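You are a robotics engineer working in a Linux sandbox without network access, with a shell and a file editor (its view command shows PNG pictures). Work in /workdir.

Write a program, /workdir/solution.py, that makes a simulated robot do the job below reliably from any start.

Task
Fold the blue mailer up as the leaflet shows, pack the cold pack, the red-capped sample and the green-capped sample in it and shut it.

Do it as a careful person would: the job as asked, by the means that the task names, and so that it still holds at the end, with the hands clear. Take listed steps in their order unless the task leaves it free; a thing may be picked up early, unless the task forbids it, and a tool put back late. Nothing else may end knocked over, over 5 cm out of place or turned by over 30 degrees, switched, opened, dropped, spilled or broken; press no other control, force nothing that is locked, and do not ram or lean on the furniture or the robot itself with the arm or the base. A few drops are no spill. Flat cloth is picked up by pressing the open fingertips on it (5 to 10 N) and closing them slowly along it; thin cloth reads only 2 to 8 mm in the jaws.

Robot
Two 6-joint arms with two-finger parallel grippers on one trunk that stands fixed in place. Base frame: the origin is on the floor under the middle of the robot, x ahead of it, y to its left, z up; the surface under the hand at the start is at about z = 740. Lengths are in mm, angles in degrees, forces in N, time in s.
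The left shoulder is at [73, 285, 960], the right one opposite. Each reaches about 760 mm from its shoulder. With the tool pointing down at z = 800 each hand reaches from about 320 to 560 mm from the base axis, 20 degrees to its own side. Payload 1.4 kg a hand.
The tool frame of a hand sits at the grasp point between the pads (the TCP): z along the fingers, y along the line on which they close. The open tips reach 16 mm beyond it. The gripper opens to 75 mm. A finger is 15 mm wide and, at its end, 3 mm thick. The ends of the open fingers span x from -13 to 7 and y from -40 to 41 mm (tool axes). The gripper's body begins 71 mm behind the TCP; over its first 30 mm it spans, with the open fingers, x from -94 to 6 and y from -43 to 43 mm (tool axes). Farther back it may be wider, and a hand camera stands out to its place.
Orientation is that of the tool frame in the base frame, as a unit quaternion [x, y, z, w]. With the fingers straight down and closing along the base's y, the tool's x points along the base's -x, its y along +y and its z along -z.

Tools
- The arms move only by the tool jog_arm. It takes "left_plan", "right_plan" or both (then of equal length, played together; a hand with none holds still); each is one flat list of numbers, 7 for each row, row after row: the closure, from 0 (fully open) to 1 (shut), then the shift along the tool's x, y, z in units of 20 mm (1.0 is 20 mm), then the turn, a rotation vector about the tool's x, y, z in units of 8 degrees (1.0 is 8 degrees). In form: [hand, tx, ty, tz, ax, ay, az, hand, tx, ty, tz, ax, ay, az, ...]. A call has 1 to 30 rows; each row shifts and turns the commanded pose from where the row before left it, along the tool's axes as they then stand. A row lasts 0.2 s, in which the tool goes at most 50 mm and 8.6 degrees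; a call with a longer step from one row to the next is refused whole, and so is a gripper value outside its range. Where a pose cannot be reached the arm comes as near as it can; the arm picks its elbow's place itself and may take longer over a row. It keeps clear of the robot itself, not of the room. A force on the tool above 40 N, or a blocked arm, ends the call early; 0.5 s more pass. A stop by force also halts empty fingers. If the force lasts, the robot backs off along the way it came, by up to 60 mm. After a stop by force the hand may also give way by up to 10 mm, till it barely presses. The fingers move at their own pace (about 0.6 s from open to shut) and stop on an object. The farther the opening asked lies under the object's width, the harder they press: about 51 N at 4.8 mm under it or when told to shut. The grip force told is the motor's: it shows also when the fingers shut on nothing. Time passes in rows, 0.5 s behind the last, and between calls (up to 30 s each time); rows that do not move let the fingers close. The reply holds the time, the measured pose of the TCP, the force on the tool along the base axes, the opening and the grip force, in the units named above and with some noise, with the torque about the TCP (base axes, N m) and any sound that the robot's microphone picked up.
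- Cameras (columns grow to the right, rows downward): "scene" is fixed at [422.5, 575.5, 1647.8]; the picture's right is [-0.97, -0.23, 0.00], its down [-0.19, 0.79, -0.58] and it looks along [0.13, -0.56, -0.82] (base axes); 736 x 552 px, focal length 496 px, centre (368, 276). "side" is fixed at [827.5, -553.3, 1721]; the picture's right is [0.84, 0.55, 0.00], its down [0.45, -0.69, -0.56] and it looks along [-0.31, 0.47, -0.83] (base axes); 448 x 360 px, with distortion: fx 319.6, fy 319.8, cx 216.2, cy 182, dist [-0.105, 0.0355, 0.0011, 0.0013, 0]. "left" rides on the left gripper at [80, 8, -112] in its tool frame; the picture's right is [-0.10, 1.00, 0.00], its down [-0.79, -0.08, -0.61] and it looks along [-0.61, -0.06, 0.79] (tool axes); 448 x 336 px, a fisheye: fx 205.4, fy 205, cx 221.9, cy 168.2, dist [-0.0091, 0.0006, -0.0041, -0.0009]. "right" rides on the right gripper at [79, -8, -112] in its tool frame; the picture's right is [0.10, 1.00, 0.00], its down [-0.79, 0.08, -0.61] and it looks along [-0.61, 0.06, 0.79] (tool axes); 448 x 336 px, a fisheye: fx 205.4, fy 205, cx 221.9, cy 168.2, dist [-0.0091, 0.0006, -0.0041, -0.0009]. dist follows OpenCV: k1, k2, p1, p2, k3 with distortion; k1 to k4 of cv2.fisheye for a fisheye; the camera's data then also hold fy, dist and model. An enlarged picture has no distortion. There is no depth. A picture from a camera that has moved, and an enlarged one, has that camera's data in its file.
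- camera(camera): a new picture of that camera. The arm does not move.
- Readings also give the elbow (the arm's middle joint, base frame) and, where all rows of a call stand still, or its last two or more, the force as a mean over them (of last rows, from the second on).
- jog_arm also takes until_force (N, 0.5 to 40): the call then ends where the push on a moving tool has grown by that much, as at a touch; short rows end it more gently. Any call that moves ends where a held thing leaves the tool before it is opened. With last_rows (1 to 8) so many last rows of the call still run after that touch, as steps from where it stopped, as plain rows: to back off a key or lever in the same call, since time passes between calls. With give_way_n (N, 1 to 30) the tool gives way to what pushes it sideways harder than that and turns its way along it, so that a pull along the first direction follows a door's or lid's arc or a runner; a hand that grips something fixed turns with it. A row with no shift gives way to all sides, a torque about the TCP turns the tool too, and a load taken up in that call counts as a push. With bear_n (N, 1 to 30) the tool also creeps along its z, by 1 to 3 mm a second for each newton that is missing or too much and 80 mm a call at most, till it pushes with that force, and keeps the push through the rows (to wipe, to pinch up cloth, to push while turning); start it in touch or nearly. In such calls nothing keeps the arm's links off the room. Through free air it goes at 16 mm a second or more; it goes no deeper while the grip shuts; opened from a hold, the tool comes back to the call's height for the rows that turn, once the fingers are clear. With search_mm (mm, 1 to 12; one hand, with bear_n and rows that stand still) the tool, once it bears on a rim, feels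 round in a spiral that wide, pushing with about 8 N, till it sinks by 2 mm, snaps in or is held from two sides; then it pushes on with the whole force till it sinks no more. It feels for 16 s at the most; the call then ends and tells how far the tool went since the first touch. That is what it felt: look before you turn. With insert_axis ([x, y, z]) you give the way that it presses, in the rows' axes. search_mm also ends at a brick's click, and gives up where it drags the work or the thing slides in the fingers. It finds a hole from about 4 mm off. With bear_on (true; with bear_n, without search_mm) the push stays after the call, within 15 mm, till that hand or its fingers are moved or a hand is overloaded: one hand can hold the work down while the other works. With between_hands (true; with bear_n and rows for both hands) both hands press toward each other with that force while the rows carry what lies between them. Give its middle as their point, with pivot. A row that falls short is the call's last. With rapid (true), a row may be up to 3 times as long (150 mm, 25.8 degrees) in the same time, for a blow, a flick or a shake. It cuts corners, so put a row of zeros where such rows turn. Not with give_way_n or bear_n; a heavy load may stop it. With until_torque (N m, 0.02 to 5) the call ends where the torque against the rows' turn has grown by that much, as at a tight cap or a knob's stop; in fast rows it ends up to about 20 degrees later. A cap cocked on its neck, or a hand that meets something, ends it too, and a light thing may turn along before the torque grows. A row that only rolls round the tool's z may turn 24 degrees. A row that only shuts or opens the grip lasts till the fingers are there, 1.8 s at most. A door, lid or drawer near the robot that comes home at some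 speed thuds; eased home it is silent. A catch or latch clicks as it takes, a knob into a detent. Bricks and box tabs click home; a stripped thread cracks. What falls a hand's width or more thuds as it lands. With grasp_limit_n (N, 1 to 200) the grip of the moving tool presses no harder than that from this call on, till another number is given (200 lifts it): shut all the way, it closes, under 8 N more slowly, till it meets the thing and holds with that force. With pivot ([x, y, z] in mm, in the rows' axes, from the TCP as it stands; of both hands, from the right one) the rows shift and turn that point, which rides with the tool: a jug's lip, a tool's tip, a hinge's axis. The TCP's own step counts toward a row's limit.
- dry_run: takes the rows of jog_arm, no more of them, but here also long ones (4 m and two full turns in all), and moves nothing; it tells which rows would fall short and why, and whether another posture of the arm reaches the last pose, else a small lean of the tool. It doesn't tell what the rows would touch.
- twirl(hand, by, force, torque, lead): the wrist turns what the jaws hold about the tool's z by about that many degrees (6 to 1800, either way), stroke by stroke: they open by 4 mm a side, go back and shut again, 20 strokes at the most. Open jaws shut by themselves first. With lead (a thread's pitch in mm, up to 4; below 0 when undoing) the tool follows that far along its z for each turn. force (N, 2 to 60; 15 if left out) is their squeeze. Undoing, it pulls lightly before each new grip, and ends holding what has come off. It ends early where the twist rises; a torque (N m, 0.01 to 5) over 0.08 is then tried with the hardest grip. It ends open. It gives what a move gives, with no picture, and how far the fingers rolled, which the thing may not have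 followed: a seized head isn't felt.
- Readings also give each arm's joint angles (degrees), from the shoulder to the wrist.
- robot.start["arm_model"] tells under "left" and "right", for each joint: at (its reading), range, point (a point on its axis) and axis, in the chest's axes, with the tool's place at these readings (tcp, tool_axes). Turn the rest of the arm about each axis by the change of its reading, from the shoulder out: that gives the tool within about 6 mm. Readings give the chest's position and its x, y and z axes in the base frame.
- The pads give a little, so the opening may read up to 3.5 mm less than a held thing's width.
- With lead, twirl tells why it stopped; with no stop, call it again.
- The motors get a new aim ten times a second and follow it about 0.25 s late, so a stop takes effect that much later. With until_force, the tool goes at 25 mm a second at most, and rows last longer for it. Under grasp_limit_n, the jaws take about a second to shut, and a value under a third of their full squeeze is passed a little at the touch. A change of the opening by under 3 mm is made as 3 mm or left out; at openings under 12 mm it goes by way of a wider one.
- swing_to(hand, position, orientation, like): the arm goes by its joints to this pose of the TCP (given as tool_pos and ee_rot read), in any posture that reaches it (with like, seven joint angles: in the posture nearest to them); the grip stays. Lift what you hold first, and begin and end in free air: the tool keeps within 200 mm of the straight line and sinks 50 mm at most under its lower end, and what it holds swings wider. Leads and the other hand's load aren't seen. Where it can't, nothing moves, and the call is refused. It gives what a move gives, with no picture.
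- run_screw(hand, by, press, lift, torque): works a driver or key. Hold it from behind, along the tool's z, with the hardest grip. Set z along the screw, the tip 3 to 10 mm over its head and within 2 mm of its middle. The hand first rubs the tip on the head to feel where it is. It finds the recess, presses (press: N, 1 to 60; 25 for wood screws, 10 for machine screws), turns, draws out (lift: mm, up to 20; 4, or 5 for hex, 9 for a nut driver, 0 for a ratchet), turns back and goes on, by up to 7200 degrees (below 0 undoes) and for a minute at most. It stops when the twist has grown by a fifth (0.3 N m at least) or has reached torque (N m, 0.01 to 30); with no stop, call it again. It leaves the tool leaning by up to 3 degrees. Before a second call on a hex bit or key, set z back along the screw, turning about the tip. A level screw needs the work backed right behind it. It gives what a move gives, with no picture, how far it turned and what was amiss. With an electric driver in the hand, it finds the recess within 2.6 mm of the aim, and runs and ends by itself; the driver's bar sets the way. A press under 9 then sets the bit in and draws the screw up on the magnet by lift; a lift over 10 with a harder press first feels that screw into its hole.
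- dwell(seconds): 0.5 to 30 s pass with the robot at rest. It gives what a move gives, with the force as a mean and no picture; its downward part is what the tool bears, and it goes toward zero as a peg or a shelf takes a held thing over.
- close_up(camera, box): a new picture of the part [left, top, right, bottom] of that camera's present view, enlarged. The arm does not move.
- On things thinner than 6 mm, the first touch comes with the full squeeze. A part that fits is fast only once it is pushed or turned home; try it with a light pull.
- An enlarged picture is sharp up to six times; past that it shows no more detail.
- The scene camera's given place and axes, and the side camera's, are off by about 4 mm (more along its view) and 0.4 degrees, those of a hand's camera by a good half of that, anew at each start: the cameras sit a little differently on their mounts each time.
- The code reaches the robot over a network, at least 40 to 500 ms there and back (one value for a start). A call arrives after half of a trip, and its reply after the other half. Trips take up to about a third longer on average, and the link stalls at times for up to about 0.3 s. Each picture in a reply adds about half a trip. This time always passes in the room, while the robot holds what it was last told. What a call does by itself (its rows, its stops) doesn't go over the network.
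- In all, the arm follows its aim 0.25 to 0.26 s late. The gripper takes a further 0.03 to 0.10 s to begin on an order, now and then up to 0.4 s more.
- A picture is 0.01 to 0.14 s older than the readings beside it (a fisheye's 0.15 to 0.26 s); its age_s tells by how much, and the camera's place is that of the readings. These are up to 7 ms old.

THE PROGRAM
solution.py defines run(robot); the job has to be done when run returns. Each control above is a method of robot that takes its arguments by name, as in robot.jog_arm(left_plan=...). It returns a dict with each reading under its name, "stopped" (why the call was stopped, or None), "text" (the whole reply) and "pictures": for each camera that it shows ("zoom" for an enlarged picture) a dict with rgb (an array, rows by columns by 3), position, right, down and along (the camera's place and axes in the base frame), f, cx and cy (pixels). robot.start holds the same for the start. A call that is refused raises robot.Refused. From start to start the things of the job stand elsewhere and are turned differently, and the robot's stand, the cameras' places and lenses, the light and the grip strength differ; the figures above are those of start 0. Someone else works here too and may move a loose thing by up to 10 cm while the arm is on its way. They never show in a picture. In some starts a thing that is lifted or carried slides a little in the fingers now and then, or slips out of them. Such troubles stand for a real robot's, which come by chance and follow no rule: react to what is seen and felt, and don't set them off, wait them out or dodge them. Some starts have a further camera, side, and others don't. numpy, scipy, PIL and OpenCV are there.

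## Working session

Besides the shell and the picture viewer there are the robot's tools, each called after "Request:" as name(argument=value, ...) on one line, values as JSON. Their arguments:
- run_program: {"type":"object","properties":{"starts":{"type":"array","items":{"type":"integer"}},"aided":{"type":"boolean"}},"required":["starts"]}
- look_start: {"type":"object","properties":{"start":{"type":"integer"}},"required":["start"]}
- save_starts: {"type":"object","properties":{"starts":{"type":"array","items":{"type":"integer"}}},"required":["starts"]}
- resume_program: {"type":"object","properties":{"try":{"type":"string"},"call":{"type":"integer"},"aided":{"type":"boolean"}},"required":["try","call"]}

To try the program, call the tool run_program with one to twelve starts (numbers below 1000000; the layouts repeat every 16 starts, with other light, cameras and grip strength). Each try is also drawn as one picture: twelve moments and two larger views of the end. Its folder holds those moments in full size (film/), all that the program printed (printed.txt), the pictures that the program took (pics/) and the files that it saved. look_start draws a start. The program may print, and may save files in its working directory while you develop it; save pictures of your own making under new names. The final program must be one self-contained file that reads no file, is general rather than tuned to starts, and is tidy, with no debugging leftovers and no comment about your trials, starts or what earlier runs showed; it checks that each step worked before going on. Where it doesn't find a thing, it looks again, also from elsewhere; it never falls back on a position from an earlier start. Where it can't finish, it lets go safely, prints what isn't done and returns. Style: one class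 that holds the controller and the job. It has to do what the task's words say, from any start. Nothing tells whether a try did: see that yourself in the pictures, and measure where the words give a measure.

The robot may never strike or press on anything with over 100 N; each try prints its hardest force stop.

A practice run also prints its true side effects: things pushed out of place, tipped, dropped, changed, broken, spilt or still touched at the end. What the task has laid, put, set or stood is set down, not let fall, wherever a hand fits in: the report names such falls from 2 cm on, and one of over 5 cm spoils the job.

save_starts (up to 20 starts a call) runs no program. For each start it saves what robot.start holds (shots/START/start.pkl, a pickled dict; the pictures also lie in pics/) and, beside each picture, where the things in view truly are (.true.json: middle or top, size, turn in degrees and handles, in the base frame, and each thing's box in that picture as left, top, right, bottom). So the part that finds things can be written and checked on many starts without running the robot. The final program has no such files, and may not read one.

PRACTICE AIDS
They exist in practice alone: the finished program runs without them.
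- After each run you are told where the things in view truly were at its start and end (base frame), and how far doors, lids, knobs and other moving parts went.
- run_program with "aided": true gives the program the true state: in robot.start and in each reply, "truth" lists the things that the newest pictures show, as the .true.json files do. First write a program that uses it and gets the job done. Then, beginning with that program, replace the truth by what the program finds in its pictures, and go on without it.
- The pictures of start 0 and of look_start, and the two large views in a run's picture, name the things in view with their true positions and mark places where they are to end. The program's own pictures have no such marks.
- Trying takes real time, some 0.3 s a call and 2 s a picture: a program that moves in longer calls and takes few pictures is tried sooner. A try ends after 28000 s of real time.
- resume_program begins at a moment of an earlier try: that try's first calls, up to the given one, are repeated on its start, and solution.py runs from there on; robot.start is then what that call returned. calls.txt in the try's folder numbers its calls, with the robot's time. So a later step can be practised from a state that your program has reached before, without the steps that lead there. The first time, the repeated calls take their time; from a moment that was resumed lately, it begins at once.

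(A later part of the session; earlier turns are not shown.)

```bash
cd /workdir; cat core.py ctl.py
```

```text
import cv2
import numpy as np
from scipy.optimize import least_squares
from scipy.spatial.transform import Rotation

HANDS = ("left", "right")
SIDE = {"left": 1, "right": -1}
TABLE = 740.0


def vec(*a):
    return np.array(a, float)


def turn(v):
    """Rotation matrix of a rotation vector in radians."""
    return cv2.Rodrigues(np.asarray(v, float))[0]


def log_turn(R):
    return Rotation.from_matrix(R).as_rotvec()


def about(axis, degrees):
    """Rotation (or a stack of them) about a coordinate axis."""
    a = np.radians(degrees)
    c, s = np.cos(a), np.sin(a)
    i, j = (axis + 1) % 3, (axis + 2) % 3
    R = np.zeros(np.shape(a) + (3, 3))
    R[..., axis, axis] = 1
    R[..., i, i] = R[..., j, j] = c
    R[..., j, i], R[..., i, j] = s, -s
    return R


def rx(a):
    return about(0, a)


def ry(a):
    return about(1, a)


def rz(a):
    return about(2, a)


def apply(R, v):
    return (R @ np.asarray(v, float)[..., None])[..., 0]


DOWN = np.diag([-1.0, 1.0, -1.0])

# Arm: joint axes and links with the upper arm upright and the forearm and the tool pointing ahead.
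AXES = (2, 1, 1, 1, 2, 0)
LINKS = vec([20, 0, 41], [0, 0, 264], [245, 0, 60], [74, 0, 0], [35.3, 0, 0], [131, 0, -44])
FLANGE = vec([0, 0, 1], [0, 1, 0], [-1, 0, 0])
LOW, HIGH = vec(-148, -88, -88, -88, -88, -118), vec(148, 118, 85, 88, 88, 118)


def forward(hand, q, joints=False):
    """Nominal tool pose at the joint angles q (degrees; may be a stack)."""
    p, R, places = vec(60, 300 * SIDE[hand], 919), np.eye(3), []
    for i in range(6):
        R = R @ about(AXES[i], q[..., i])
        p = p + R @ LINKS[i]
        places.append(p)
    return (p, R @ FLANGE, places) if joints else (p, R @ FLANGE)


def inverse(hand, p, R):
    """Nominal joint angles of a tool pose (may be a stack), and by how many degrees they keep within reach."""
    w = p - apply(R, (44, 0, 166.3)) - (60, 300 * SIDE[hand], 960)
    yaw = np.degrees(np.arctan2(w[..., 1], w[..., 0]))
    M = rz(-yaw) @ R @ FLANGE.T
    pitch = np.arctan2(-M[..., 2, 0], M[..., 0, 0])
    pitch = np.where(pitch < -2, pitch + 2 * np.pi, pitch)
    sway = np.degrees(np.arcsin(np.clip(M[..., 1, 0], -1, 1)))
    roll = np.degrees(np.arctan2(-M[..., 1, 2], M[..., 1, 1]))
    out, up = np.hypot(w[..., 0], w[..., 1]) - 20 - 74 * np.cos(pitch), w[..., 2] + 74 * np.sin(pitch)
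    fore = np.hypot(245, 60)
    c = (out ** 2 + up ** 2 - 264 ** 2 - fore ** 2) / (2 * 264 * fore)
    bend = np.arccos(np.clip(c, -1, 1))
    shoulder = np.degrees(np.arctan2(out, up) - np.arctan2(fore * np.sin(bend), 264 + fore * np.cos(bend)))
    elbow = np.degrees(bend - np.arctan2(245, 60))
    q = np.stack([yaw, shoulder, elbow, np.degrees(pitch) - shoulder - elbow, sway, roll], -1)
    room = np.minimum(np.minimum(q - LOW, HIGH - q).min(-1), np.where(c < 1, np.degrees(bend) - 12, -12 - 500 * (c - 1)))
    return q, room


GAIN = vec(80, 80, 80, 10, 10, 10) * 1000 * np.pi / 180


def levers(hand, q, point):
    """Torque at each joint (N mm) for each unit of force and torque at a point of the tool."""
    p, R, places, axes = vec(60, 300 * SIDE[hand], 919), np.eye(3), [], []
    for i in range(6):
        R = R @ about(AXES[i], q[..., i])
        places.append(p + 0 * R[..., 0])
        axes.append(R[..., AXES[i]])
        p = p + R @ LINKS[i]
    p = p + apply(R @ FLANGE, point)
    return np.stack([np.concatenate([np.cross(a, p - o), a], -1) for a, o in zip(axes, places)], -2)


def side_tool(s, rise, yaw=0, roll=0, pitch=0):
    """A tool that comes from side s at this rise; yaw swings it away from the robot, roll turns its back down, pitch points it ahead."""
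    return rz(-s * yaw) @ ry(-pitch) @ rx(-s * (90 - rise)) @ rz(s * roll) @ DOWN


def extent(R, n):
    """How far the shut fingertips stand out from their middle along n."""
    return 5.75 * abs(R[:, 0] @ n) + 2 * abs(R[:, 1] @ n)


UP = vec(0, 0, 1)
# The blank: each panel's parent, its crease (a point and the axis) and its outline, as it lies flat.
PANELS = {"floor": (None, None, None, [(-61.5, -98.3), (61.5, -98.3), (61.5, 98.3), (-61.5, 98.3)]),
          "front": ("floor", (-61.5, 0), (0, 1), [(-61.5, 95.6), (-134.4, 95.6), (-134.4, 11), (-126.6, 7.8), (-123.4, 0), (-126.6, -7.8), (-134.4, -11), (-134.4, -95.6), (-61.5, -95.6)]),
          "back": ("floor", (61.5, 0), (0, -1), [(61.5, -95.6), (134.5, -95.6), (134.5, 95.6), (61.5, 95.6)]),
          "lid": ("back", (134.5, 0), (0, -1), [(134.5, -88), (255.5, -88), (255.5, 88), (134.5, 88)]),
          "tuck": ("lid", (255.5, 0), (0, -1), [(255.5, -83.6), (300, -83.6), (316, -77), (322.4, -61), (322.4, 61), (316, 77), (300, 83.6), (255.5, 83.6)])}
for _s in (1, -1):
    for _name, _parent, _y, _edge in (
            ("front ear", "front", 95, [(-65, 95), (-69, 152.4), (-116, 152.4), (-130.4, 127.6), (-132.8, 95)]),
            ("back ear", "back", 95, [(132.8, 95), (130.4, 127.6), (116, 152.4), (69, 152.4), (65, 95)]),
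            ("wing", "lid", 88, [(248.8, 88), (226.8, 152.4), (189.6, 152.4), (167, 135.6), (151, 119.6), (142, 105.6), (138.4, 88)]),
            ("outer", "floor", 98.3, [(62.8, 98.3), (62.8, 171.3), (-62.8, 171.3), (-62.8, 98.3)]),
            ("top", ("outer", _s), 171.3, [(60, 171.3), (60, 178), (-60, 178), (-60, 171.3)]),
            ("inner", ("top", _s), 178, [(59, 178), (56, 250), (-56, 250), (-59, 178)])):
        PANELS[_name, _s] = (_parent, (0, _y * _s), (_s, 0), [(x, y * _s) for x, y in _edge[::_s]])


def lie(panel, folds):
    """Rotation and shift that take a panel's middle plane from the flat blank to its place in the box frame."""
    parent, point, axis, _ = PANELS[panel]
    if parent is None:
        return np.eye(3), vec(0, 0, 1.5)
    R, t = lie(parent, folds)
    Q, o = turn(vec(*axis, 0) * np.radians(folds.get(panel, 0))), vec(*point, 0)
    return R @ Q, t + R @ (o - Q @ o)
from core import *
import vis0, pickle, os, sys, re
from PIL import Image
np.set_printoptions(precision=1, suppress=True, linewidth=200)
TIP = vec(0, 0, 16)
class Trouble(Exception): pass
def frame(cam): return np.array([cam['right'],cam['down'],cam['along']]).T
def tool(z,x=(-1,0,0),y=None):
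    z=vec(*z);z/=np.linalg.norm(z)
    if y is not None: x=np.cross(y,z)
    x=vec(*x);x=x-z*(x@z);x/=np.linalg.norm(x)
    return np.array([x,np.cross(z,x),z]).T
def sag(hand,q):
    p,R,pl=forward(hand,q,True)
    g=np.zeros(q.shape); c=p+apply(R,(-40,0,-90)); yaw=rz(q[...,0])
    ax=yaw[...,:,1]
    g[...,3]=np.sum(np.cross(c-pl[2],(0,0,-1))*ax,-1)/150
    g[...,4]=np.sum(np.cross(c-pl[3],(0,0,-1))*(yaw@ry(q[...,1:4].sum(-1)))[...,:,2],-1)/150
    return g
class Control:
    def __init__(s,robot):
        s.robot=robot; s.now=robot.start
        s.cal={h:np.zeros(22) for h in HANDS}
        s.friction={h:vec(.22,.9,.55,.5,.5,.45) for h in HANDS}; s.bias={h:np.zeros(6) for h in HANDS}
        s.want={};s.slip={};s.aim={};s.gap={};s.goal={};s.push={}
        if 'left_tool_pos' in s.now:
          for h in HANDS: s.resync(h); s.gap[h]=75.
    def reading(s,h): return vec(*s.now[h+'_tool_pos']),Rotation.from_quat(s.now[h+'_ee_rot']).as_matrix()
    def angles(s,h): return inverse(h,*s.reading(h))[0]
    def resync(s,h):
        s.push[h]=np.zeros(6); s.aim[h]=s.reading(h); s.want[h]=s.angles(h); s.slip[h]=np.zeros(6); s.goal[h]=s.model(h,s.want[h],s.slip[h])
    def model(s,h,q,slip,x=None):
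        x=s.cal[h] if x is None else x
        p,R=forward(h,q+x[:6]+x[18]*sag(h,q)-slip*x[[19,20,20,21,21,21]]); Q=turn(np.radians(x[9:12])); o=vec(400,0,TABLE)
        R=Q@R
        return apply(Q,p-o)+o+x[6:9]+apply(R,TIP),R
    def pose(s,h): return s.model(h,s.angles(h),s.slip[h])
    def solve(s,h,p,R):
        x=s.cal[h]; Q=turn(np.radians(x[9:12])); o=vec(400,0,TABLE)
        q,_=inverse(h,apply(Q.T,p-apply(R,TIP)-o-x[6:9])+o,Q.T@R)
        q=q-x[:6]-x[18]*sag(h,q)
        return q,np.minimum(_+8,inverse(h,*forward(h,q))[1])
    def swing(s,h,p,R):
        q,room=s.solve(h,p,R); a,B=forward(h,q)
        s.now=s.robot.swing_to(hand=h,position=a.tolist(),orientation=Rotation.from_matrix(B).as_quat().tolist())
        s.push[h]=np.zeros(6); s.aim[h]=(a,B); s.want[h]=q; s.slip[h]=np.clip((q-s.angles(h))/s.friction[h],-1,1); s.goal[h]=(p,R)
    def state(s,h): return (*s.goal[h],s.gap[h],s.push[h])
    def rows(s,speed,last,paths):
        dense={h:[] for h in paths}
        for k in range(max(map(len,paths.values()))):
            nxt={h:v[min(k,len(v)-1)] for h,v in paths.items()}
            w={h:log_turn(last[h][1].T@nxt[h][1]) for h in paths}
            n=max(1,*(int(np.ceil(max(np.linalg.norm(nxt[h][0]-last[h][0])/(speed*.2),np.linalg.norm(nxt[h][3][:3]-last[h][3][:3])/2.5,np.degrees(np.linalg.norm(w[h]))/min(6,speed/5))-1e-6)) for h in paths))
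            for h in paths:
                a,b=last[h],nxt[h]
                dense[h]+=[(a[0]+(b[0]-a[0])*t,a[1]@turn(w[h]*t),a[2]+(b[2]-a[2])*t,a[3]+(b[3]-a[3])*t) for t in np.arange(1,n+1)/n]
            last=nxt
        return dense
    def move(s,speed=150,grip=None,tries=2,**paths):
        "paths: per hand a list of (tip, R, gap, wrench)"
        for h in HANDS: s.push[h]=np.r_[s.push[h],np.zeros(6)][:6]
        paths={h:[(*k[:3],np.r_[k[3] if len(k)>3 else [],np.zeros(6)][:6]) for k in v] for h,v in paths.items()}
        dense=s.rows(speed,{h:s.state(h) for h in paths},paths)
        plans={};states={}
        for h,v in dense.items():
            q,room=s.solve(h,np.array([k[0] for k in v]),np.array([k[1] for k in v]))
            if room.min()<1: raise Trouble(f'{h} hand out of reach {room.min():.0f} {v[room.argmin()][0]} {q[room.argmin()]}')
            q=q+apply(levers(h,q,TIP),np.array([k[3] for k in v]))/GAIN
            want,slip,(p,R)=s.want[h],s.slip[h],s.aim[h]; plans[h]=[]; states[h]=[]
            for qk,k in zip(q,v):
                slip=np.clip(slip+(qk-want)/.15,-1,1); want=qk
                a,B=forward(h,np.clip(qk+slip*(s.friction[h]+s.cal[h][[19,20,20,21,21,21]])+s.bias[h],LOW,HIGH))
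                d=R.T@(a-p); w=log_turn(R.T@B)
                d*=min(1,49/(np.linalg.norm(d)+1e-9)); w*=min(1,np.radians(8.5)/(np.linalg.norm(w)+1e-9))
                plans[h].append([1-k[2]/75,*(d/20),*(np.degrees(w)/8)]); p,R=p+R@d,R@turn(w)
                states[h].append((want,slip,(p,R),k))
        s.audit(states)
        n=len(plans[h]); size=int(np.ceil(n/np.ceil(n/30)))
        for i in range(0,n,size):
            s.now=s.robot.jog_arm(**{h+'_plan':[float(x) for r in v[i:i+size] for x in r] for h,v in plans.items()},**({'grasp_limit_n':grip} if grip else {}))
            s.heard()
            if s.now['stopped']:
                row=re.search(r'row (\d+)',s.now['stopped']); at=min(n-1,i+(int(row[1])-1 if row else 0))
                rest={h:dense[h][at:] if h in dense else [s.state(h)] for h in HANDS}
                for h in HANDS: s.resync(h); s.gap[h]=rest[h][0][2]
                if not tries: raise Trouble('stopped: '+s.now['stopped'])
                return s.move(speed,grip,tries-1,**rest)
            for h in plans:
                s.want[h],s.slip[h],s.aim[h],k=states[h][min(i+size,n)-1]; s.goal[h]=k[:2]; s.gap[h]=k[2]; s.push[h]=k[3]
    def fit_arm(s,h,q,slip,pos,Rc,mp,mR):
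        def res(x):
            p,R=s.model(h,q,slip,x); Rt=Rc@(turn(np.radians(x[15:18]))@mR).T; pt=pos+apply(Rt,TIP-mp-x[12:15])
            return np.r_[((pt-p)/.6).ravel(),(np.degrees(log_turn(Rt@R.transpose(0,2,1)))/.15).ravel(),(x-x0)/sd]
        x0=np.r_[np.zeros(18),.6,.18,.05,.08]; sd=np.r_[[3]*6,[6]*3,[1]*3,[4]*3,[.3]*3,.4,.06,.04,.04]
        r=least_squares(res,x0,loss='soft_l1',f_scale=2); s.cal[h]=r.x
        return r.fun[:len(q)*3].reshape(-1,3).std(0)*.6
SH={'right front ear':'rfe','left front ear':'lfe','right back ear':'rbe','left back ear':'lbe','front wall':'F','back wall':'B','left outer wall':'lo','right outer wall':'ro','left wall top':'lt','right wall top':'rt','left inner wall':'li','right inner wall':'ri','lid':'lid','tuck flap':'tuck','left lid wing':'lw','right lid wing':'rw'}
class Dev(Control):
    def __init__(s,robot,load=None):
        super().__init__(robot); s.n=0; s.log=open('log.txt','w')
        s.cams=dict(robot.start['pictures'])
        if load: s.__dict__.update(pickle.load(open(load,'rb')))
        else: s.box()
    def save(s,name):
        pickle.dump({k:v for k,v in s.__dict__.items() if k not in('robot','log','n')},open(name+'.pkl','wb')); print('saved',name,'t',s.now['time_s'])
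    folds={}; shown={}
    def heard(s):
        if s.now['stopped']: print('STOP',[(h,s.now[h+'_force'],s.now[h+'_ft_torque'],s.angles(h),s.B.T@(s.pose(h)[0]-s.c)) for h in HANDS],file=s.log,flush=True)
        for l in s.now['text'].split('\n'):
            if l.strip() and not l.startswith(('time_s','left_','right_','chest','left joints allow','right joints allow','truth')): print('  >>',s.now['time_s'],l[:250],file=s.log,flush=True)
    def audit(s,states):
        import geo
        real=cmd=(999,''); n=len(next(iter(states.values())))
        for i in sorted({*range(0,n,3),n-1}):
            st={h:states[h][i][2:] if h in states else (s.aim[h],(*s.goal[h],s.gap[h])) for h in HANDS}
            real=min(real,geo.between(*[geo.cloud(h,*k[:3],s.solve(h,*k[:2])[0]) for h,(a,k) in st.items()]))
            cmd=min(cmd,geo.between(*[geo.cloud(h,a[0]+a[1]@TIP,a[1],k[2],inverse(h,*a)[0]) for h,(a,k) in st.items()]))
        if min(real,cmd)[0]<40: print(f'  hands {real[0]:.0f} {real[1]} cmd {cmd[0]:.0f} {cmd[1]}',file=s.log,flush=True)
        if real[0]<2: raise Trouble('hands would meet '+real[1])
    def things(s): return {x['name']:x for x in s.now.get('truth',[])}
    def box(s):
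        m=s.things().get('blue mailer')
        if not m: return
        t=s.things(); P=[(0,0)]; Q=[m['centre'][:2]]
        for k,p in (('front wall',(-61.5,0)),('back wall',(61.5,0)),('left outer wall',(0,98.3)),('right outer wall',(0,-98.3))):
            if 'blue mailer '+k in t: P.append(p); Q.append(t['blue mailer '+k]['pivot'][:2])
        P,Q=np.array(P)@(1,1j),np.array(Q)@(1,1j); w=((Q-Q.mean())*(P-P.mean()).conj()).sum()+3000*np.exp(1j*np.radians(m['yaw']+90)); w/=abs(w); c=Q.mean()-w*P.mean()
        s.c=vec(c.real,c.imag,740); s.B=rz(np.degrees(np.angle(w)))
    def K(s,p,R,gap=0,finger=0,F=(0,0,0),T=(0,0,0)):
        R=s.B@R; return s.c+s.B@vec(*p)-R[:,1]*finger*gap/2,R,gap,np.r_[s.B@vec(*F),s.B@vec(*T)]
    def force(s,h):
        q=s.angles(h); w=1/(s.friction[h]*GAIN); return np.linalg.lstsq(levers(h,q,TIP)[:,:3]*w[:,None],(inverse(h,*s.aim[h])[0]-q)*GAIN*w,rcond=None)[0]
    def say(s,tag='',hands=HANDS):
        t=s.things(); m=t.get('blue mailer',{}); o=f"{s.now['time_s']:.0f} {tag}"
        for h in hands:
            p,R=s.pose(h); o+=f" {h[0]}{s.B.T@(p-s.c)} e{p-s.goal[h][0]} F{s.force(h)}"
        o+=' '+' '.join(f"{v}={t['blue mailer '+k]['now']:.0f}" for k,v in SH.items() if 'blue mailer '+k in t and abs(t['blue mailer '+k]['now']-s.shown.get(k,0))>1.5)
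        s.shown={**s.shown,**{k:t['blue mailer '+k]['now'] for k in SH if 'blue mailer '+k in t and abs(t['blue mailer '+k]['now']-s.shown.get(k,0))>1.5}}
        if m: o+=f" box{np.array(m['centre']).astype(int)} {m['yaw']+90:.0f} t{m.get('tilt')}"
        print(o,file=s.log,flush=True)
    def cu(s,n,P=(0,0,30),w=200,c='scene'):
        cam=s.cams[c]; P=s.c+s.B@vec(*P); u,v=vis0.project(cam,P); w=w*cam['f']/((P-cam['position'])@cam['along'])
        H,Wd=cam['rgb'].shape[:2]
        r=s.robot.close_up(camera=c,box=[max(0,int(u-w)),max(0,int(v-w*.75)),min(Wd,int(u+w)),min(H,int(v+w*.75))])
        s.n+=1; Image.fromarray(r['pictures']['zoom']['rgb']).save(f'v{s.n:02d}_{n}.png')
    def snap(s,n,c):
        r=s.robot.camera(camera=c); s.n+=1; Image.fromarray(r['pictures'][c]['rgb']).save(f'v{s.n:02d}_{n}.png')
    def oldcal(s,run):
        st,log=pickle.load(open(f'/workdir/runs/{run}.pkl','rb'))
        for h in HANDS:
            D=[]
            for e in log:
                if 'fit' not in e or e['h']!=h: continue
                r=e['r'];p=np.array(r[h+'_tool_pos']);R=Rotation.from_quat(r[h+'_ee_rot']).as_matrix()
                q=inverse(h,p,R)[0]; qc=inverse(h,*e['cmd'])[0]; c=e['pic']
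                D.append((q,np.clip((qc-q)/s.friction[h],-1,1),e['fit'][0],e['fit'][1],R.T@(c['position']-p),R.T@frame(c)))
            q,sl,pos,Rc,mp,mR=map(np.array,zip(*D))
            print(h,s.fit_arm(h,q,sl,pos,Rc,mp.mean(0),Rotation.from_matrix(mR).mean().as_matrix()),s.cal[h].round(2).tolist(),file=s.log)
            s.resync(h)
```

```bash
cd /workdir; cat job.py; cat solution.py; cat geo.py
```

```text
from ctl import *
OTHER={'left':'right','right':'left'}
TN={'front':'front wall','back':'back wall','lid':'lid','tuck':'tuck flap'}
for _s,_n in((1,'left'),(-1,'right')):
    for a,b in(('front ear','front ear'),('back ear','back ear'),('wing','lid wing'),('outer','outer wall'),('top','wall top'),('inner','inner wall')): TN[a,_s]=_n+' '+b
def cs(a): return np.cos(np.radians(a)),np.sin(np.radians(a))
def crease(k,a,rest=0): return k*max(0,min(a-rest,.38*a+3.5))
class Job(Dev):
    def ang(s,k):
        t=s.things(); a=t.get('blue mailer '+TN[k],{}).get('now',np.nan)
        if a!=a and k=='back':
            for n in('left back ear','right back ear'):
                if 'blue mailer '+n in t:
                    p=s.B.T@(vec(*t['blue mailer '+n]['centre'])-s.c); a=np.degrees(np.arctan2(p[2]-1.5,p[0]-61.5)-np.arctan2(28.7,35.8))
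        return a if a==a else s.folds.get(k,np.nan)
    def audit(s,states):
        import geo
        super().audit(states); s.folds=dict(s.folds); s.folds.update({k:s.ang(k) for k in TN if s.ang(k)==s.ang(k)})
    def touching(s,tag=''):
        import geo
        s.folds=dict(s.folds); s.folds.update({k:s.ang(k) for k in TN if s.ang(k)==s.ang(k)})
        for h in HANDS:
            o=geo.near(geo.cloud(h,*s.pose(h),s.now[h+'_finger_gap'],s.angles(h)),s.c,s.B,s.folds,5)
            o={k:round(v) for k,v in o.items() if k not in('table/fing','floor/fing') and not (s.gap[h]<40 and k.endswith('/fing') and v<1)}
            if o: print('   near',h,o,file=s.log,flush=True)
    def say(s,*a,**k): super().say(*a,**k); s.touching()
    def wait(s,t): s.now=s.robot.dwell(seconds=t)
    def go(s,h,speed,*w): s.move(speed,**{h:list(w)})
    def tip(s,h,finger=0):
        p,R=s.pose(h); return s.B.T@(p+R[:,1]*finger*s.now[h+'_finger_gap']/2-s.c)
    def room(s,h,*w): return s.solve(h,np.array([k[0] for k in w]),np.array([k[1] for k in w]))[1].min()
    def travel(s,h,w,speed=250):
        a,b=s.solve(h,*s.goal[h])[0],s.solve(h,*w[:2])[0]; n=max(1,int(np.abs(b-a).max()/6)); p0,g0=s.goal[h][0],s.gap[h]
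        T=np.arange(1,n)/n
        J=[(*s.model(h,a+(b-a)*t,0*a),g0+(w[2]-g0)*t) for t in T]+[w]
        L=[(p0+(w[0]-p0)*t,*k[1:]) for t,k in zip(T,J)]+[w]
        s.go(h,speed,*(L if s.room(h,*L)>2 else J))
    def rise(s,h,z,out=0):
        p,R=s.goal[h]; s.go(h,150,(p,R,s.gap[h]),*[s.eased(h,(p+UP*u,R,s.gap[h])) for u in np.linspace(0,max(0,TABLE+z-p[2]),5)[1:]])
    def eased(s,h,w):
        axis=np.cross(w[0]-vec(60,300*SIDE[h],0),UP); axis/=np.linalg.norm(axis)
        for a in range(0,60,3):
            v=(w[0],turn(axis*np.radians(a))@w[1],*w[2:])
            if s.room(h,v)>5: return v
        return w
    def reaching(s,h,make,pitches=(0,8,16,24,32,40)):
        r=[s.room(h,*make(p)) for p in pitches]
        return make(pitches[next((i for i,v in enumerate(r) if v>12),int(np.argmax(r)))])
    def hold(s,h,x,y,force=18,rise=70,pitch=0,roll=0,against=(0,0),high=130):
        def make(p):
            R=side_tool(SIDE[h],rise,roll=roll,pitch=pitch+p); low=3+extent(R,UP)
            return [s.K((x,y,high),R),s.K((x,y,low+12),R),s.K((x,y,low),R),s.K((x,y,low),R,F=(*against,-force))]
        w=s.reaching(h,make); s.travel(h,s.eased(h,w[0])); s.go(h,150,w[1]); s.go(h,30,*w[2:])
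    def braced(s,h,speed,*w):
        o=OTHER[h]; down=s.push[o][2]
        s.move(speed,**{h:list(w),o:[(*s.goal[o],s.gap[o],np.r_[-.8*k[3][:2],s.push[o][2:]]) for k in w]})
    def park(s,h,z=170):
        s.rise(h,z); s.travel(h,(vec(330,300*SIDE[h],TABLE+190),DOWN,s.gap[h]))
    def press_to(s,h,w,m,n=3):
        "push on along m till the tip is there"
        m=s.B@m; p,R,gap,F=w
        for i in range(n):
            miss=(p-s.pose(h)[0])@m
            if abs(miss)<1: break
            J=levers(h,s.angles(h),TIP)[:,:3]@m; F=F+np.r_[m,0,0,0]*np.clip(miss/np.radians(J@(J/GAIN)),-2,2); s.braced(h,60,(p,R,gap,F))
        return F[:3]@m
    def hook(s,h,o,d,L,k,rest,angles,tilts=(30,8),wide=55,leans=(0,8,16,24,32),sunk=0,grab=2):
        "o: point on the crease, d: the way the flap lies"
        o,d=vec(*o,0),vec(*d,0); cam=vec(-1,0,0) if d[1] else vec(0,SIDE[h],0)
        def K(u,z,fu=0,fz=0,gap=wide,tilt=tilts[1]):
            R=turn(np.cross(UP,cam)*np.radians(p))@tool(-UP*cs(tilt)[0]-d*cs(tilt)[1],cam)
            return s.K(o+d*u+UP*(z+5.75*abs(R[2,0])+.3),R,gap,np.sign(R[:,1]@d),d*fu+UP*fz)
        def at(a,load=1,gap=None,out=0):
            c,n=cs(a); tilt=np.interp(a,(35,82),tilts); push=load*np.interp(a,(0,40,80),(grab,grab*.75,0)); b=cs(max(a,90-tilt)); deep=min(16,L*n+sunk)
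            t=load*crease(k,a,rest)/(L-np.interp(a,(80,95),(0,13)))
            return K(L*c+1.5*n-deep*b[0]+out,L*n+1.5-1.5*c-deep*b[1],-push*c-t*n,-push*n+t*c,np.interp(a,(60,90),(wide,32)) if gap is None else gap,tilt)
        for p in leans:
            if s.room(h,K(L+10,90),*map(at,angles))>12: break
        return K,at
    def pry(s,h,name,o,d,L,k,top,first=45):
        K,at=s.hook(h,o,d,L,k,0,(10,45,90,top))
        s.travel(h,K(L+10,110)); miss=lambda:(s.pose(h)[0]-s.goal[h][0])@s.B@vec(*d,0)
        for N in (7,7):
            s.go(h,150,K(L+8,12)); s.go(h,30,K(L+6,0),K(L+6,0,0,-3)); s.braced(h,20,K(L,0,-4,-3),K(L,0,-N-1,-3))
            rho=L+miss(); s.say('in',[h]); arc=lambda a,N=N:K(rho*cs(a)[0],rho*cs(a)[1],-N*cs(.65*a)[0],-N*cs(.65*a)[1])
            s.braced(h,35,*map(arc,np.arange(0,first+1,5))); s.say('up',[h])
            s.braced(h,60,arc(first,0),K(L+8,L*.7),K(L+10,10,tilt=30)); s.say('rest',[])
            s.braced(h,30,K(L+8,0,tilt=30),K(L+8,0,0,-2,tilt=30),K(L-7,0,-2,-2,tilt=30))
            s.braced(h,35,*map(at,range(12,83,7))); s.say('82',[h])
            if s.ang(name)+(s.ang(('top',name[1])) if name[0]=='inner' else 0)>40: return at
            s.go(h,100,K(0,L+10),K(L+8,L))
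        raise Trouble('flap did not lift')
    def over(s,h,at,d,a0,top,hold=6):
        s.braced(h,40,*map(at,np.arange(a0,top,6)),at(top)); s.say(f"{top} {s.push[h]}",[h])
        f=s.press_to(h,at(top),-vec(*d,0)*cs(top)[1]+UP*cs(top)[0]); s.wait(hold); s.say(f'held {f:.1f}',[h]); s.cu('top')
        s.braced(h,60,*[at(a,max(0,(a-88)/(top-88)),32) for a in np.linspace(top,72,10)]); s.rise(h,120); s.say('done',[])
    def drag(s,h,d):
        p,R=s.goal[h]; F=s.push[h]; d=vec(*d,0); pull=d/np.linalg.norm(d)*-F[2]*.6
        s.go(h,40,(p,R,0,F+pull),(p+d,R,0,F+pull),(p+d,R,0,F)); s.box(); s.say(f"dragged {s.c} {s.now[h+'_force']}",[h])
    def wall(s,h,a0,top=147):
        e=SIDE[h]
        K,at=s.hook(h,(-61.5,-24*e),(-1,0),73,8.5,a0,(a0,90,top),(4,2),leans=(30,),grab=2.5)
        w=at(a0,0,out=12); s.travel(h,(w[0]+UP*90,*w[1:])); s.go(h,100,w); s.over(h,at,(-1,0),a0,top)
    def ear(s,h,top=160,wall=84,hold=6,z=38,rho=44):
        e=SIDE[h]; R=side_tool(e,90,roll=40,pitch=8)
        def at(a,clear=0,dz=0):
            Q,t=lie(('front ear',e),{'front':wall,('front ear',e):a}); m=Q[:,2]
            return s.K(t+Q@vec(-61.5-z,e*(95+rho),-1.5-clear-extent(R,m))+UP*dz,R,0,F=m*(0 if clear else 35*np.interp(a,(0,90,170),(.15,1,1.7))/rho)),m
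        s.travel(h,at(0,16,80)[0]); s.go(h,100,at(0,16)[0]); s.go(h,50,*[at(a)[0] for a in np.linspace(0,top,20)]); s.say('top',[h])
        f=s.press_to(h,*at(top)); s.wait(hold); s.say(f'held {f:.1f}',[h]); s.cu('ear')
        s.go(h,60,*[at(a,2)[0] for a in np.linspace(top,70,10)]); s.rise(h,120); s.say('done',[])
    def strip(s,h):
        e=SIDE[h]; at=s.pry(h,('inner',e),(0,e*175),(0,e),75,2.5,82,55); w=at(82,1,0); s.move(40,30,**{h:[w]}); s.wait(.5); s.say(f"pinched {s.now[h+'_finger_gap']}",[h])
        pitch=np.degrees(np.arcsin((s.B.T@w[1])[0,2]))
        def on(al,phi,gap=0,out=0,load=0):
            Q,t=lie(('inner',e),{('outer',e):al,('top',e):(phi-al)/2,('inner',e):(phi-al)/2})
            return s.K(t+Q@vec(0,e*(235+out),0),side_tool(e,phi,pitch=pitch),gap,F=vec(0,-e*cs(al)[1],cs(al)[0])*load*crease(5,al)/73)
        s.go(h,50,*[on(al,np.interp(al,(0,45,85),(82,68,78)),load=1) for al in range(15,86,5)]); s.say('up',[h]); s.wait(2)
        s.go(h,60,on(65,66,load=.5),on(46,58)); s.go(h,60,on(46,58,30),on(46,58,30),on(46,58,30,40)); s.say('done',[])
    def take_ear(s,h,a,u,v,pitches):
        e=SIDE[h]; Q,t=lie('back',{'back':a}); P=t+Q@vec(61.5+u,95*e,v)
        def make(p): R=side_tool(e,90,pitch=p); return [s.K(P-R[:,2]*45,R,44),s.K(P,R,44),s.K(P,R,0)]
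        w=s.reaching(h,make,pitches); s.travel(h,s.eased(h,(w[0][0]+UP*25,*w[0][1:]))); s.go(h,80,*w[:2]); s.move(40,200,**{h:w[2:]}); s.wait(.5); s.say(f"pinched {s.now[h+'_finger_gap']}",[h])
    def let_go(s,h,out=45,gap=44):
        p,R=s.goal[h]; s.go(h,60,(p,R,0),(p,R,gap),(p,R,gap),(p,R,gap),(p-R[:,2]*out,R,gap))
    def bearing(s,h,a,by=0,load=1):
        "the hand on a back ear, turned with the wall by an angle"
        p,R=s.goal[h]; o=s.c+s.B@vec(61.5,60*SIDE[h],1.5); Q=turn(-s.B[:,1]*np.radians(by)); p=o+Q@(p-o); F=vec(0,0,-5)
        return p,Q@R,0,load*np.r_[F,np.cross(o-p,F)-s.B[:,1]*crease(8,a)]
    def back(s,h,mid=50):
        o=OTHER[h]; s.take_ear(h,0,40,32,(4,8,12)); s.go(h,40,*[s.bearing(h,a,a) for a in np.linspace(0,mid,10)]); s.say('mid',[h]); s.box(); a=s.ang('back')
        s.take_ear(o,a,38,36,(16,22,28,34)); s.move(40,**{o:[s.bearing(o,a)],h:[s.bearing(h,a,0,0)]}); s.let_go(h,25); s.say('passed'); s.box(); a=s.ang('back')
        s.take_ear(h,a,52,28,(10,14)); s.move(40,**{o:[s.bearing(o,a,0,0)],h:[s.bearing(h,a)]}); s.let_go(o); s.say('back')
        s.go(o,150,s.eased(o,(s.goal[o][0]+vec(-30,SIDE[o]*60,70),s.goal[o][1],20)))
        s.go(h,40,*[s.bearing(h,b,b-a) for b in np.linspace(a,86,8)]); s.say('up',[h])
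        for i in range(2): s.box(); s.go(h,40,s.bearing(h,88,88-s.ang('back'))); s.say('set',[h])
        s.box()
    def curl(s,h,al0=44,be0=14,x=10,pitch=35,near=11):
        e=SIDE[h]; M=170
        def at(al,top,inner,rho,clear=0):
            Q,t=lie(('inner',e),{('outer',e):al,('top',e):top,('inner',e):inner}); m=Q[:,2]; be=top+inner
            B=t+Q@vec(x,e*(178+rho),-2.5-clear)
            tilt=np.interp(al+be,(60,110,180,225,270),(50,48,28,15,0)); R=rx(-e*tilt)@side_tool(e,90,pitch=pitch)
            gap=np.clip((100.3-e*B[1])/cs(tilt)[0]+max(0,90-be)*.5,0,68) if al>=90 else 30
            F=m*(crease(5,al,al0-8)+40)/(rho+73) if be<=30 else m*M/(rho+6.7*cs(inner)[0])
            if be>70: F[1]=-e*max(-e*F[1],2)
            return s.K(B,R,gap,-e,F*(clear==0))
        w=at(al0,be0/2,be0/2,40,14); up=(w[0]-w[1][:,2]*50,*w[1:]); s.travel(h,s.eased(h,(up[0]+UP*50,*w[1:]))); s.go(h,100,up,w)
        s.braced(h,50,*[at(al,*[np.interp(al,(al0,90),(be0,30))/2]*2,40) for al in np.linspace(al0,90,8)]); s.say('outer up')
        def run(*keys):
            keys=np.array(keys,float); s.braced(h,30,*[at(90,*(a+(b-a)*t)) for a,b in zip(keys,keys[1:]) for t in np.linspace(0,1,5)[1:]]); s.say(f"{keys[-1]} gap {s.now[h+'_finger_gap']}",[h])
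        run((15,15,40),(20,35,36),(22,40,near)); run((22,40,near),(55,40,near)); run((55,40,near),(90,40,near)); run((90,40,near),(90,55,40),(90,75,48))
        w=at(90,90,90,48); s.move(30,25,**{h:[(w[0],w[1],0)]}); s.wait(1.5); s.heard(); s.say(f"clamped {s.now[h+'_finger_gap']}")
    def lift(s,h,name,top,p0,pitch,x,a=(82,88),grip=10,hold=3):
        "raise a wall by its pinched ear"
        e=SIDE[h]; ear=name+' ear',e; M=100
        def on(t,gap=0,load=1):
            k=t/top; Q,o=lie(ear,{name:t,ear:a[0]+(a[1]-a[0])*k}); p=p0+(pitch-p0)*k; n=e*-Q[:,2]; z=vec(cs(p)[1],0,-cs(p)[0]); z-=n*(z@n)
            R=tool(z,y=n*e*e); R=tool(z,y=n*np.sign(n[1])); P=o+Q@vec(x,e*143,0)
            r=(P-vec(np.sign(x)*61.5,P[1],1.5)); T=np.cross((0,-np.sign(x),0),r)/(r@r)
            return s.K(P+R[:,2]*6,R,gap,F=load*T*M*np.interp(t,(0,90),(.15,1)))
        s.go(h,40,on(0,30,0)); s.move(40,grip,**{h:[on(0,0,0)]}); s.wait(.6); s.say(f"pinched {s.now[h+'_finger_gap']} {s.now[h+'_finger_force']}",[h])
        for t0,t1 in((0,top/3),(top/3,top*2/3),(top*2/3,top)):
            s.go(h,30,*map(on,np.linspace(t0,t1,6))); s.say(f'{t1:.0f} dq{inverse(h,*s.aim[h])[0]-s.angles(h)}',[h])
        s.wait(hold); return on
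    def flip(s,h):
        e=SIDE[h]; at=s.pry(h,('back ear',e),(84,95*e),(0,e),57.4,.93,155); s.over(h,at,(0,e),82,155)
    def nudge(s,h):
        K,at=s.hook(h,(-61.5,-24*SIDE[h]),(-1,0),73,3,76,(60,90,100),(4,2),leans=(30,),grab=0)
        w=at(60,0,out=12); s.travel(h,(w[0]+UP*90,*w[1:])); s.go(h,100,w)
        s.go(h,40,*map(at,(70,80,90,80,70))); s.rise(h,130); s.say('nudged',[])
import sys; sys.path.insert(0,'/workdir')
from job import *
def run(robot):
    s=Job(robot,load='/workdir/runs/060_start6/e.pkl'); K=s.K
    try:
        s.curl('right',41,13); s.save('f')
        s.go('right',40,(*s.goal['right'],40)); s.wait(1); s.say('open',[]); s.snap('hand','right')
    except Trouble as e: print(e)
from core import *
from scipy.spatial import cKDTree
from functools import lru_cache
@lru_cache(None)
def hand_cloud(h,gap):
    P=[];N=[]
    def add(n,*p): P.append(p); N.append(n)
    for f in (1,-1):
        for z in (16,11,5,-2,-9,-16,-23,-29,-35,-40,-45,-52,-62):
            xb=np.interp(-z,(-16,35,45,52),(-5.5,-52,-70,-95)); t=np.interp(-z,(-16,13,55),(2,6,23))
            for x in np.linspace(xb,6,max(2,int((6-xb)/8))):
                for y in (0,t): add('tip' if z>0 else 'fing',x,f*(gap/2+y),z,0)
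    for x in np.linspace(-94,6,11):
        for y in np.linspace(-43,43,10):
            for z in (-62,-74,-86): add('body',x,y,z,0)
    for z in np.arange(-100,-170,-15): add('motor',-44,0,z,30)
    for x in np.arange(-20,75,8): add('stalk',x,8*SIDE[h],-114,6)
    add('cam',82,8*SIDE[h],-114,17)
    return np.array(P),np.array(N)
def cloud(h,p,R,gap,q):
    P,N=hand_cloud(h,round(gap/3)*3); W=np.c_[p+(P[:,:3]-(0,0,16))@R.T,P[:,3]]
    t,_,pl=forward(h,q,True); off=p-R[:,2]*16-t; A=[];M=[]
    for a,b,r,n in ((pl[0],pl[1],42,'upper'),(pl[1],pl[2],38,'fore'),(pl[2],pl[3],40,'wrist')):
        for u in np.linspace(0,1,10): A.append([*(a+(b-a)*u+off),r]); M.append(n)
    return np.r_[W,A],np.r_[N,M]
def between(a,b):
    (A,an),(B,bn)=a,b; D=np.linalg.norm(A[:,None,:3]-B[None,:,:3],axis=2)-A[:,None,3]-B[None,:,3]; i,j=np.unravel_index(D.argmin(),D.shape)
    return D[i,j],f'{an[i]}/{bn[j]}'
def to_panel(L,panel,folds):
    Q,t=lie(panel,folds); u=(L[:,:3]-t)@Q; V=np.array(PANELS[panel][3],float); E=np.roll(V,-1,0)-V
    w=u[:,None,:2]-V; k=np.clip((w*E).sum(2)/(E*E).sum(1),0,1); d=np.linalg.norm(w-k[...,None]*E,axis=2).min(1)
    inside=(((V[:,1]>u[:,1:2])!=(V[:,1]+E[:,1]>u[:,1:2]))&(u[:,:1]<V[:,0]+(u[:,1:2]-V[:,1])/(E[:,1]+1e-9)*E[:,0])).sum(1)%2==1
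    return np.hypot(np.where(inside,0,d),np.maximum(abs(u[:,2])-1.5,0))-L[:,3]
def near(a,c,B,folds,limit=6,tips=False):
    A,N=a; L=np.c_[(A[:,:3]-c)@B,A[:,3]]; keep=np.ones(len(N),bool) if tips else N!='tip'; L,N=L[keep],N[keep]; o={}
    z=L[:,2]-L[:,3]
    if z.min()<limit: o['table/'+N[z.argmin()]]=z.min()
    for k in PANELS:
        d=to_panel(L,k,folds)
        if d.min()<limit: o[(k if isinstance(k,str) else k[0]+'+-'[k[1]<0])+'/'+N[d.argmin()]]=d.min()
    return o
```

View /workdir/start0/pics/000_scene.png

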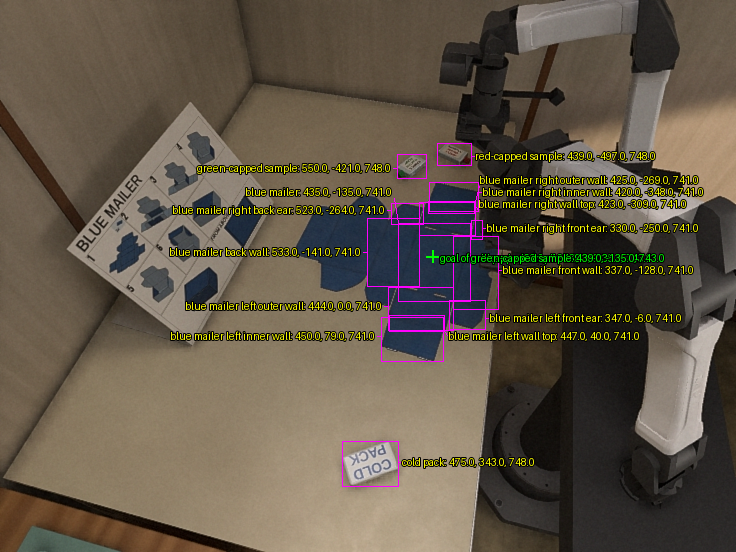

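```bash
cd /workdir; ls runs | tail -30 | tr '\n' ' '; ls pics; cat calls.sh; ls runs/062_start6 runs/001*; cat runs/061_start6/log.txt | cut -c1-200 | head -30
```

```text
034_start6 035_start6 036_start6 037_start6 038_start6 039_start6 040_start6 041_start6 042_start6 043_start6 044_start6 045_start6 046_start6 047_start6 048_start6 049_start6 050_start6 051_start6 052_start6 053_start6 054_start6 055_start6 056_start6 057_start6 058_start6 059_start6 060_start6 061_start6 062_start6 063_start6 #!/bin/bash
r=$(ls -d /workdir/runs/[0-9]*_start*/ | tail -1); grep saved $r/printed.txt | while read a n t v; do echo -n "$n:$(awk -v v=$v '$2==v{k=$1} END{print k}' $r/calls.txt) "; done; echo
runs/062_start6:
calls.txt
f.pkl
film
film.png
log.txt
pics
printed.txt
solution.py
v01_c.png
v02_hand.png
454 outer up l[31.9 95.8 49.4] e[-8.8  3.9 -5.3] F[-2.8 -0.8  0.8] r[ -4.2 -96.5  97.4] e[-4.2  2.4 -2.5] F[ 0.7  1.9 -2.1] ro=90 rt=12 ri=24 box[400  67 741] 1 t0
457 90 gap 63.3 l[32.3 96.6 49.6] e[-8.4  4.7 -5.1] F[-1.7  1.5 -1. ] r[ -3.6 -77.4  59.5] e[-3.5 -4.6 -7. ] F[ 1.1  1.8 -5.5] rt=24 ri=74 box[400  67 741] 1 t0
460 135 gap 45.9 l[32.4 98.1 49.3] e[-8.4  6.3 -5.4] F[-0.8  0.2 -2. ] r[  1.2 -77.8  43.6] e[1.2 0.5 3. ] F[ 0.8  0.6 -3. ] ro=89 rt=21 ri=111 box[400  69 741] 1 t0
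   near right {'outer-/fing': 1}
462 160 gap 27.0 l[32.4 98.1 49.3] e[-8.4  6.3 -5.4] F[-0.8  0.2 -2. ] r[  2.4 -85.2  35. ] e[2.3 1.2 4.7] F[ 0.3  0.1 -1.6] ro=90 ri=134 box[400  69 741] 1 t0
   near right {'front ear-/fing': 3, 'back ear-/fing': 5, 'top-/fing': 3}
466 clamped 8.9 l[32.5 98.2 49.3] e[-8.3  6.4 -5.4] F[-1.1  0.2 -1.7] r[  2.9 -93.8  32.6] e[2.8 0.7 6.1] F[ 1.   0.6 -3.6] rt=57 ri=122 box[400  69 742] 1 t0
   near right {'front ear-/fing': 1, 'back ear-/fing': 2, 'inner-/fing': 1}ls: cannot access 'runs/001*': No such file or directory
```

```bash
cd /workdir; python3 -c "
import json,pickle
t=json.load(open('shots/6/pics/000_scene.true.json'))
t=t if isinstance(t,list) else t.get('things',t)
for x in t:
    if 'mailer' in x['name'] and ('right' in x['name'] or x['name']=='blue mailer'): print(x)
d=pickle.load(open('runs/062_start6/f.pkl','rb'))
for x in d['now']['truth']:
    if 'right' in x['name'] and 'wall' in x['name']: print(x)
"; cat runs/062_start6/log.txt | sed 's/\[ */[/g; s/  */ /g' | cut -c1-250; sed -n 1,30p runs/062_start6/solution.py
```

```text
{'name': 'blue mailer', 'centre': [399.0, 61.0, 741.0], 'size': [196.0, 123.0, 3.0], 'yaw': -90.0, 'tilt': 0, 'foot_top_z': [740.0, 743.0], 'box': [373, 235, 442, 304]}
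{'name': 'blue mailer right front ear', 'centre': [302.0, -62.0, 741.0], 'handles': [[306.0, -83.0, 741.0]], 'moves': 'turns', 'axis': [-1.0, 0.0, 0.0], 'pivot': [300.0, -34.0, 741.0], 'now': -0.0, 'shut_open': [90.0, 0.0], 'box': [443, 226, 473, 245]}
{'name': 'blue mailer right outer wall', 'centre': [399.0, -74.0, 741.0], 'moves': 'turns', 'axis': [-1.0, 0.0, 0.0], 'pivot': [399.0, -37.0, 741.0], 'now': 0.0, 'shut_open': [90.0, 0.0], 'box': [387, 215, 444, 241]}
{'name': 'blue mailer right wall top', 'centre': [399.0, -114.0, 741.0], 'moves': 'turns', 'axis': [-1.0, 0.0, 0.0], 'pivot': [399.0, -110.0, 741.0], 'now': 0.0, 'shut_open': [90.0, 0.0], 'box': [393, 214, 443, 221]}
{'name': 'blue mailer right inner wall', 'centre': [399.0, -153.0, 741.0], 'handles': [[399.0, -181.0, 741.0]], 'moves': 'turns', 'axis': [-1.0, 0.0, 0.0], 'pivot': [399.0, -117.0, 741.0], 'now': 0.0, 'shut_open': [90.0, 0.0], 'box': [393, 196, 444, 219]}
{'name': 'blue mailer right outer wall', 'centre': [404.0, -29.0, 778.0], 'moves': 'turns', 'axis': [-1.0, -0.02, 0.0], 'pivot': [404.0, -29.0, 741.0], 'now': 90.1, 'shut_open': [90.0, 0.0]}
{'name': 'blue mailer right inner wall', 'centre': [403.0, -23.0, 781.0], 'handles': [[403.0, -23.0, 753.0]], 'moves': 'turns', 'axis': [-1.0, -0.02, 0.0], 'pivot': [403.0, -23.0, 817.0], 'now': 112.8, 'shut_open': [90.0, 0.0]}
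{'name': 'blue mailer right wall top', 'centre': [404.0, -26.0, 816.0], 'moves': 'turns', 'axis': [-1.0, -0.02, 0.0], 'pivot': [404.0, -29.0, 814.0], 'now': 67.1, 'shut_open': [90.0, 0.0]}
454 outer up l[32. 95.7 49.5] e[-8.7 3.8 -5.3] F[-2.6 -0.8 0.7] r[16. -96.5 98.1] e[-2.1 2.5 -1.7] F[0.6 1.7 -1.5] ro=90 rt=12 ri=24 box[400 67 741] 1 t0
456 90 gap 63.3 l[32.3 96.6 49.6] e[-8.4 4.7 -5.1] F[-1.8 1.5 -0.9] r[15.8 -76. 60.1] e[-2.1 -3.1 -6.3] F[2.7 2.9 -7.6] rt=24 ri=75 box[400 67 741] 1 t0
459 135 gap 43.7 l[32.4 98. 49.3] e[-8.4 6.1 -5.4] F[-1.3 0.3 -1.5] r[20.6 -77.9 43.6] e[2.6 0.3 3. ] F[0.6 0.5 -1.3] rt=21 ri=112 box[400 69 741] 1 t0
 near right {'outer-/fing': 2}
461 160 gap 26.3 l[32.7 98.3 49.3] e[-8.1 6.4 -5.4] F[-1.1 0.2 -1.7] r[22.2 -85.2 36. ] e[4.2 1.3 5.7] F[0.5 0.4 -1.4] ri=134 box[400 69 741] 1 t0
 near right {'front ear-/fing': 5, 'back ear-/fing': 3, 'top-/fing': 3}
STOP [('left', [-0.8, -0.7, 0.9], [-0.04, 0.15, 0.02], array([-27.5, 18.5, 52. , -26.5, 19.8, -19.4]), array([33.4, 98.1, 50.7])), ('right', [0.9, 0.7, -0.1], [-0.08, 0.01, -0.03], array([42.5, 34.7, 22.8, 1.1, -22.8, 35.4]), array([24.1, -91.8, 35. 
 >> 462.6 stopped in row 4 (right hand): the held thing left the tool; the commanded pose is now the measured one
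465 low 14.1 r[24.5 -91.7 27.1] e[6.5 1.3 11.1] F[3. 1.8 -7.5] rt=51 ri=122 box[401 69 741] 1 t0
 near right {'front ear-/fing': 3, 'back ear-/fing': 3, 'inner-/fing': 3}
466 press 8 [-1.2, -1.2, 11.9] r[22.9 -92.1 20.7] e[4.9 0.8 6.7] F[2.3 0.7 -10.8] box[401 69 741] 1 t0
 near right {'front ear-/fing': 3, 'back ear-/fing': 3, 'top-/body': 0, 'inner-/fing': 2}
468 press 16 [-3.5, -0.8, 20.8] r[22.9 -94.3 19. ] e[5. -1.3 5. ] F[2. 0.2 -14.2] rt=59 ri=116 box[401 69 741] 1 t0
 near right {'front ear-/body': 2, 'back ear-/fing': 5, 'outer-/body': 0, 'top-/body': 1}
471 clamped 8.9 r[22.7 -96.3 18.8] e[4.7 -0.8 4.8] F[2.7 0.5 -14.1] rt=66 ri=114 box[401 69 741] 1 t0
 near right {'front ear-/fing': 2, 'back ear-/fing': 2}
473 press 22 [-0.5, -1.5, 23.8] r[20.4 -99.1 16.1] e[2.5 -3.8 2.1] F[3.3 0.1 -19.7] box[401 69 741] 1 t0
 near right {'outer-/fing': 2}
474 press 28 [0.9, 1.3, 29.7] r[18.8 -101.7 11.2] e[1. -6.4 -2.8] F[2.9 -0.4 -22.2] box[401 69 741] 1 t0
477 eased r[22.7 -94.7 19.9] e[4.7 0.8 3.9] F[1. 0.1 -4.5] box[401 69 741] 1 t0
 near right {'front ear-/fing': 2, 'back ear-/fing': 2}
480 open rt=56 ri=104 box[401 69 741] 1 t0
 near right {'front ear-/body': 4, 'outer-/body': 3, 'top-/body': 0, 'inner-/body': 1}
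import sys; sys.path.insert(0,'/workdir')
from job import *
def run(robot):
    s=Job(robot,load='/workdir/runs/060_start6/e.pkl'); K=s.K
    try:
        s.curl('right',41,13); s.save('f')
        s.go('right',40,(*s.goal['right'],40)); s.wait(1); s.say('open',[]); s.snap('hand','right')
    except Trouble as e: print(e)
```

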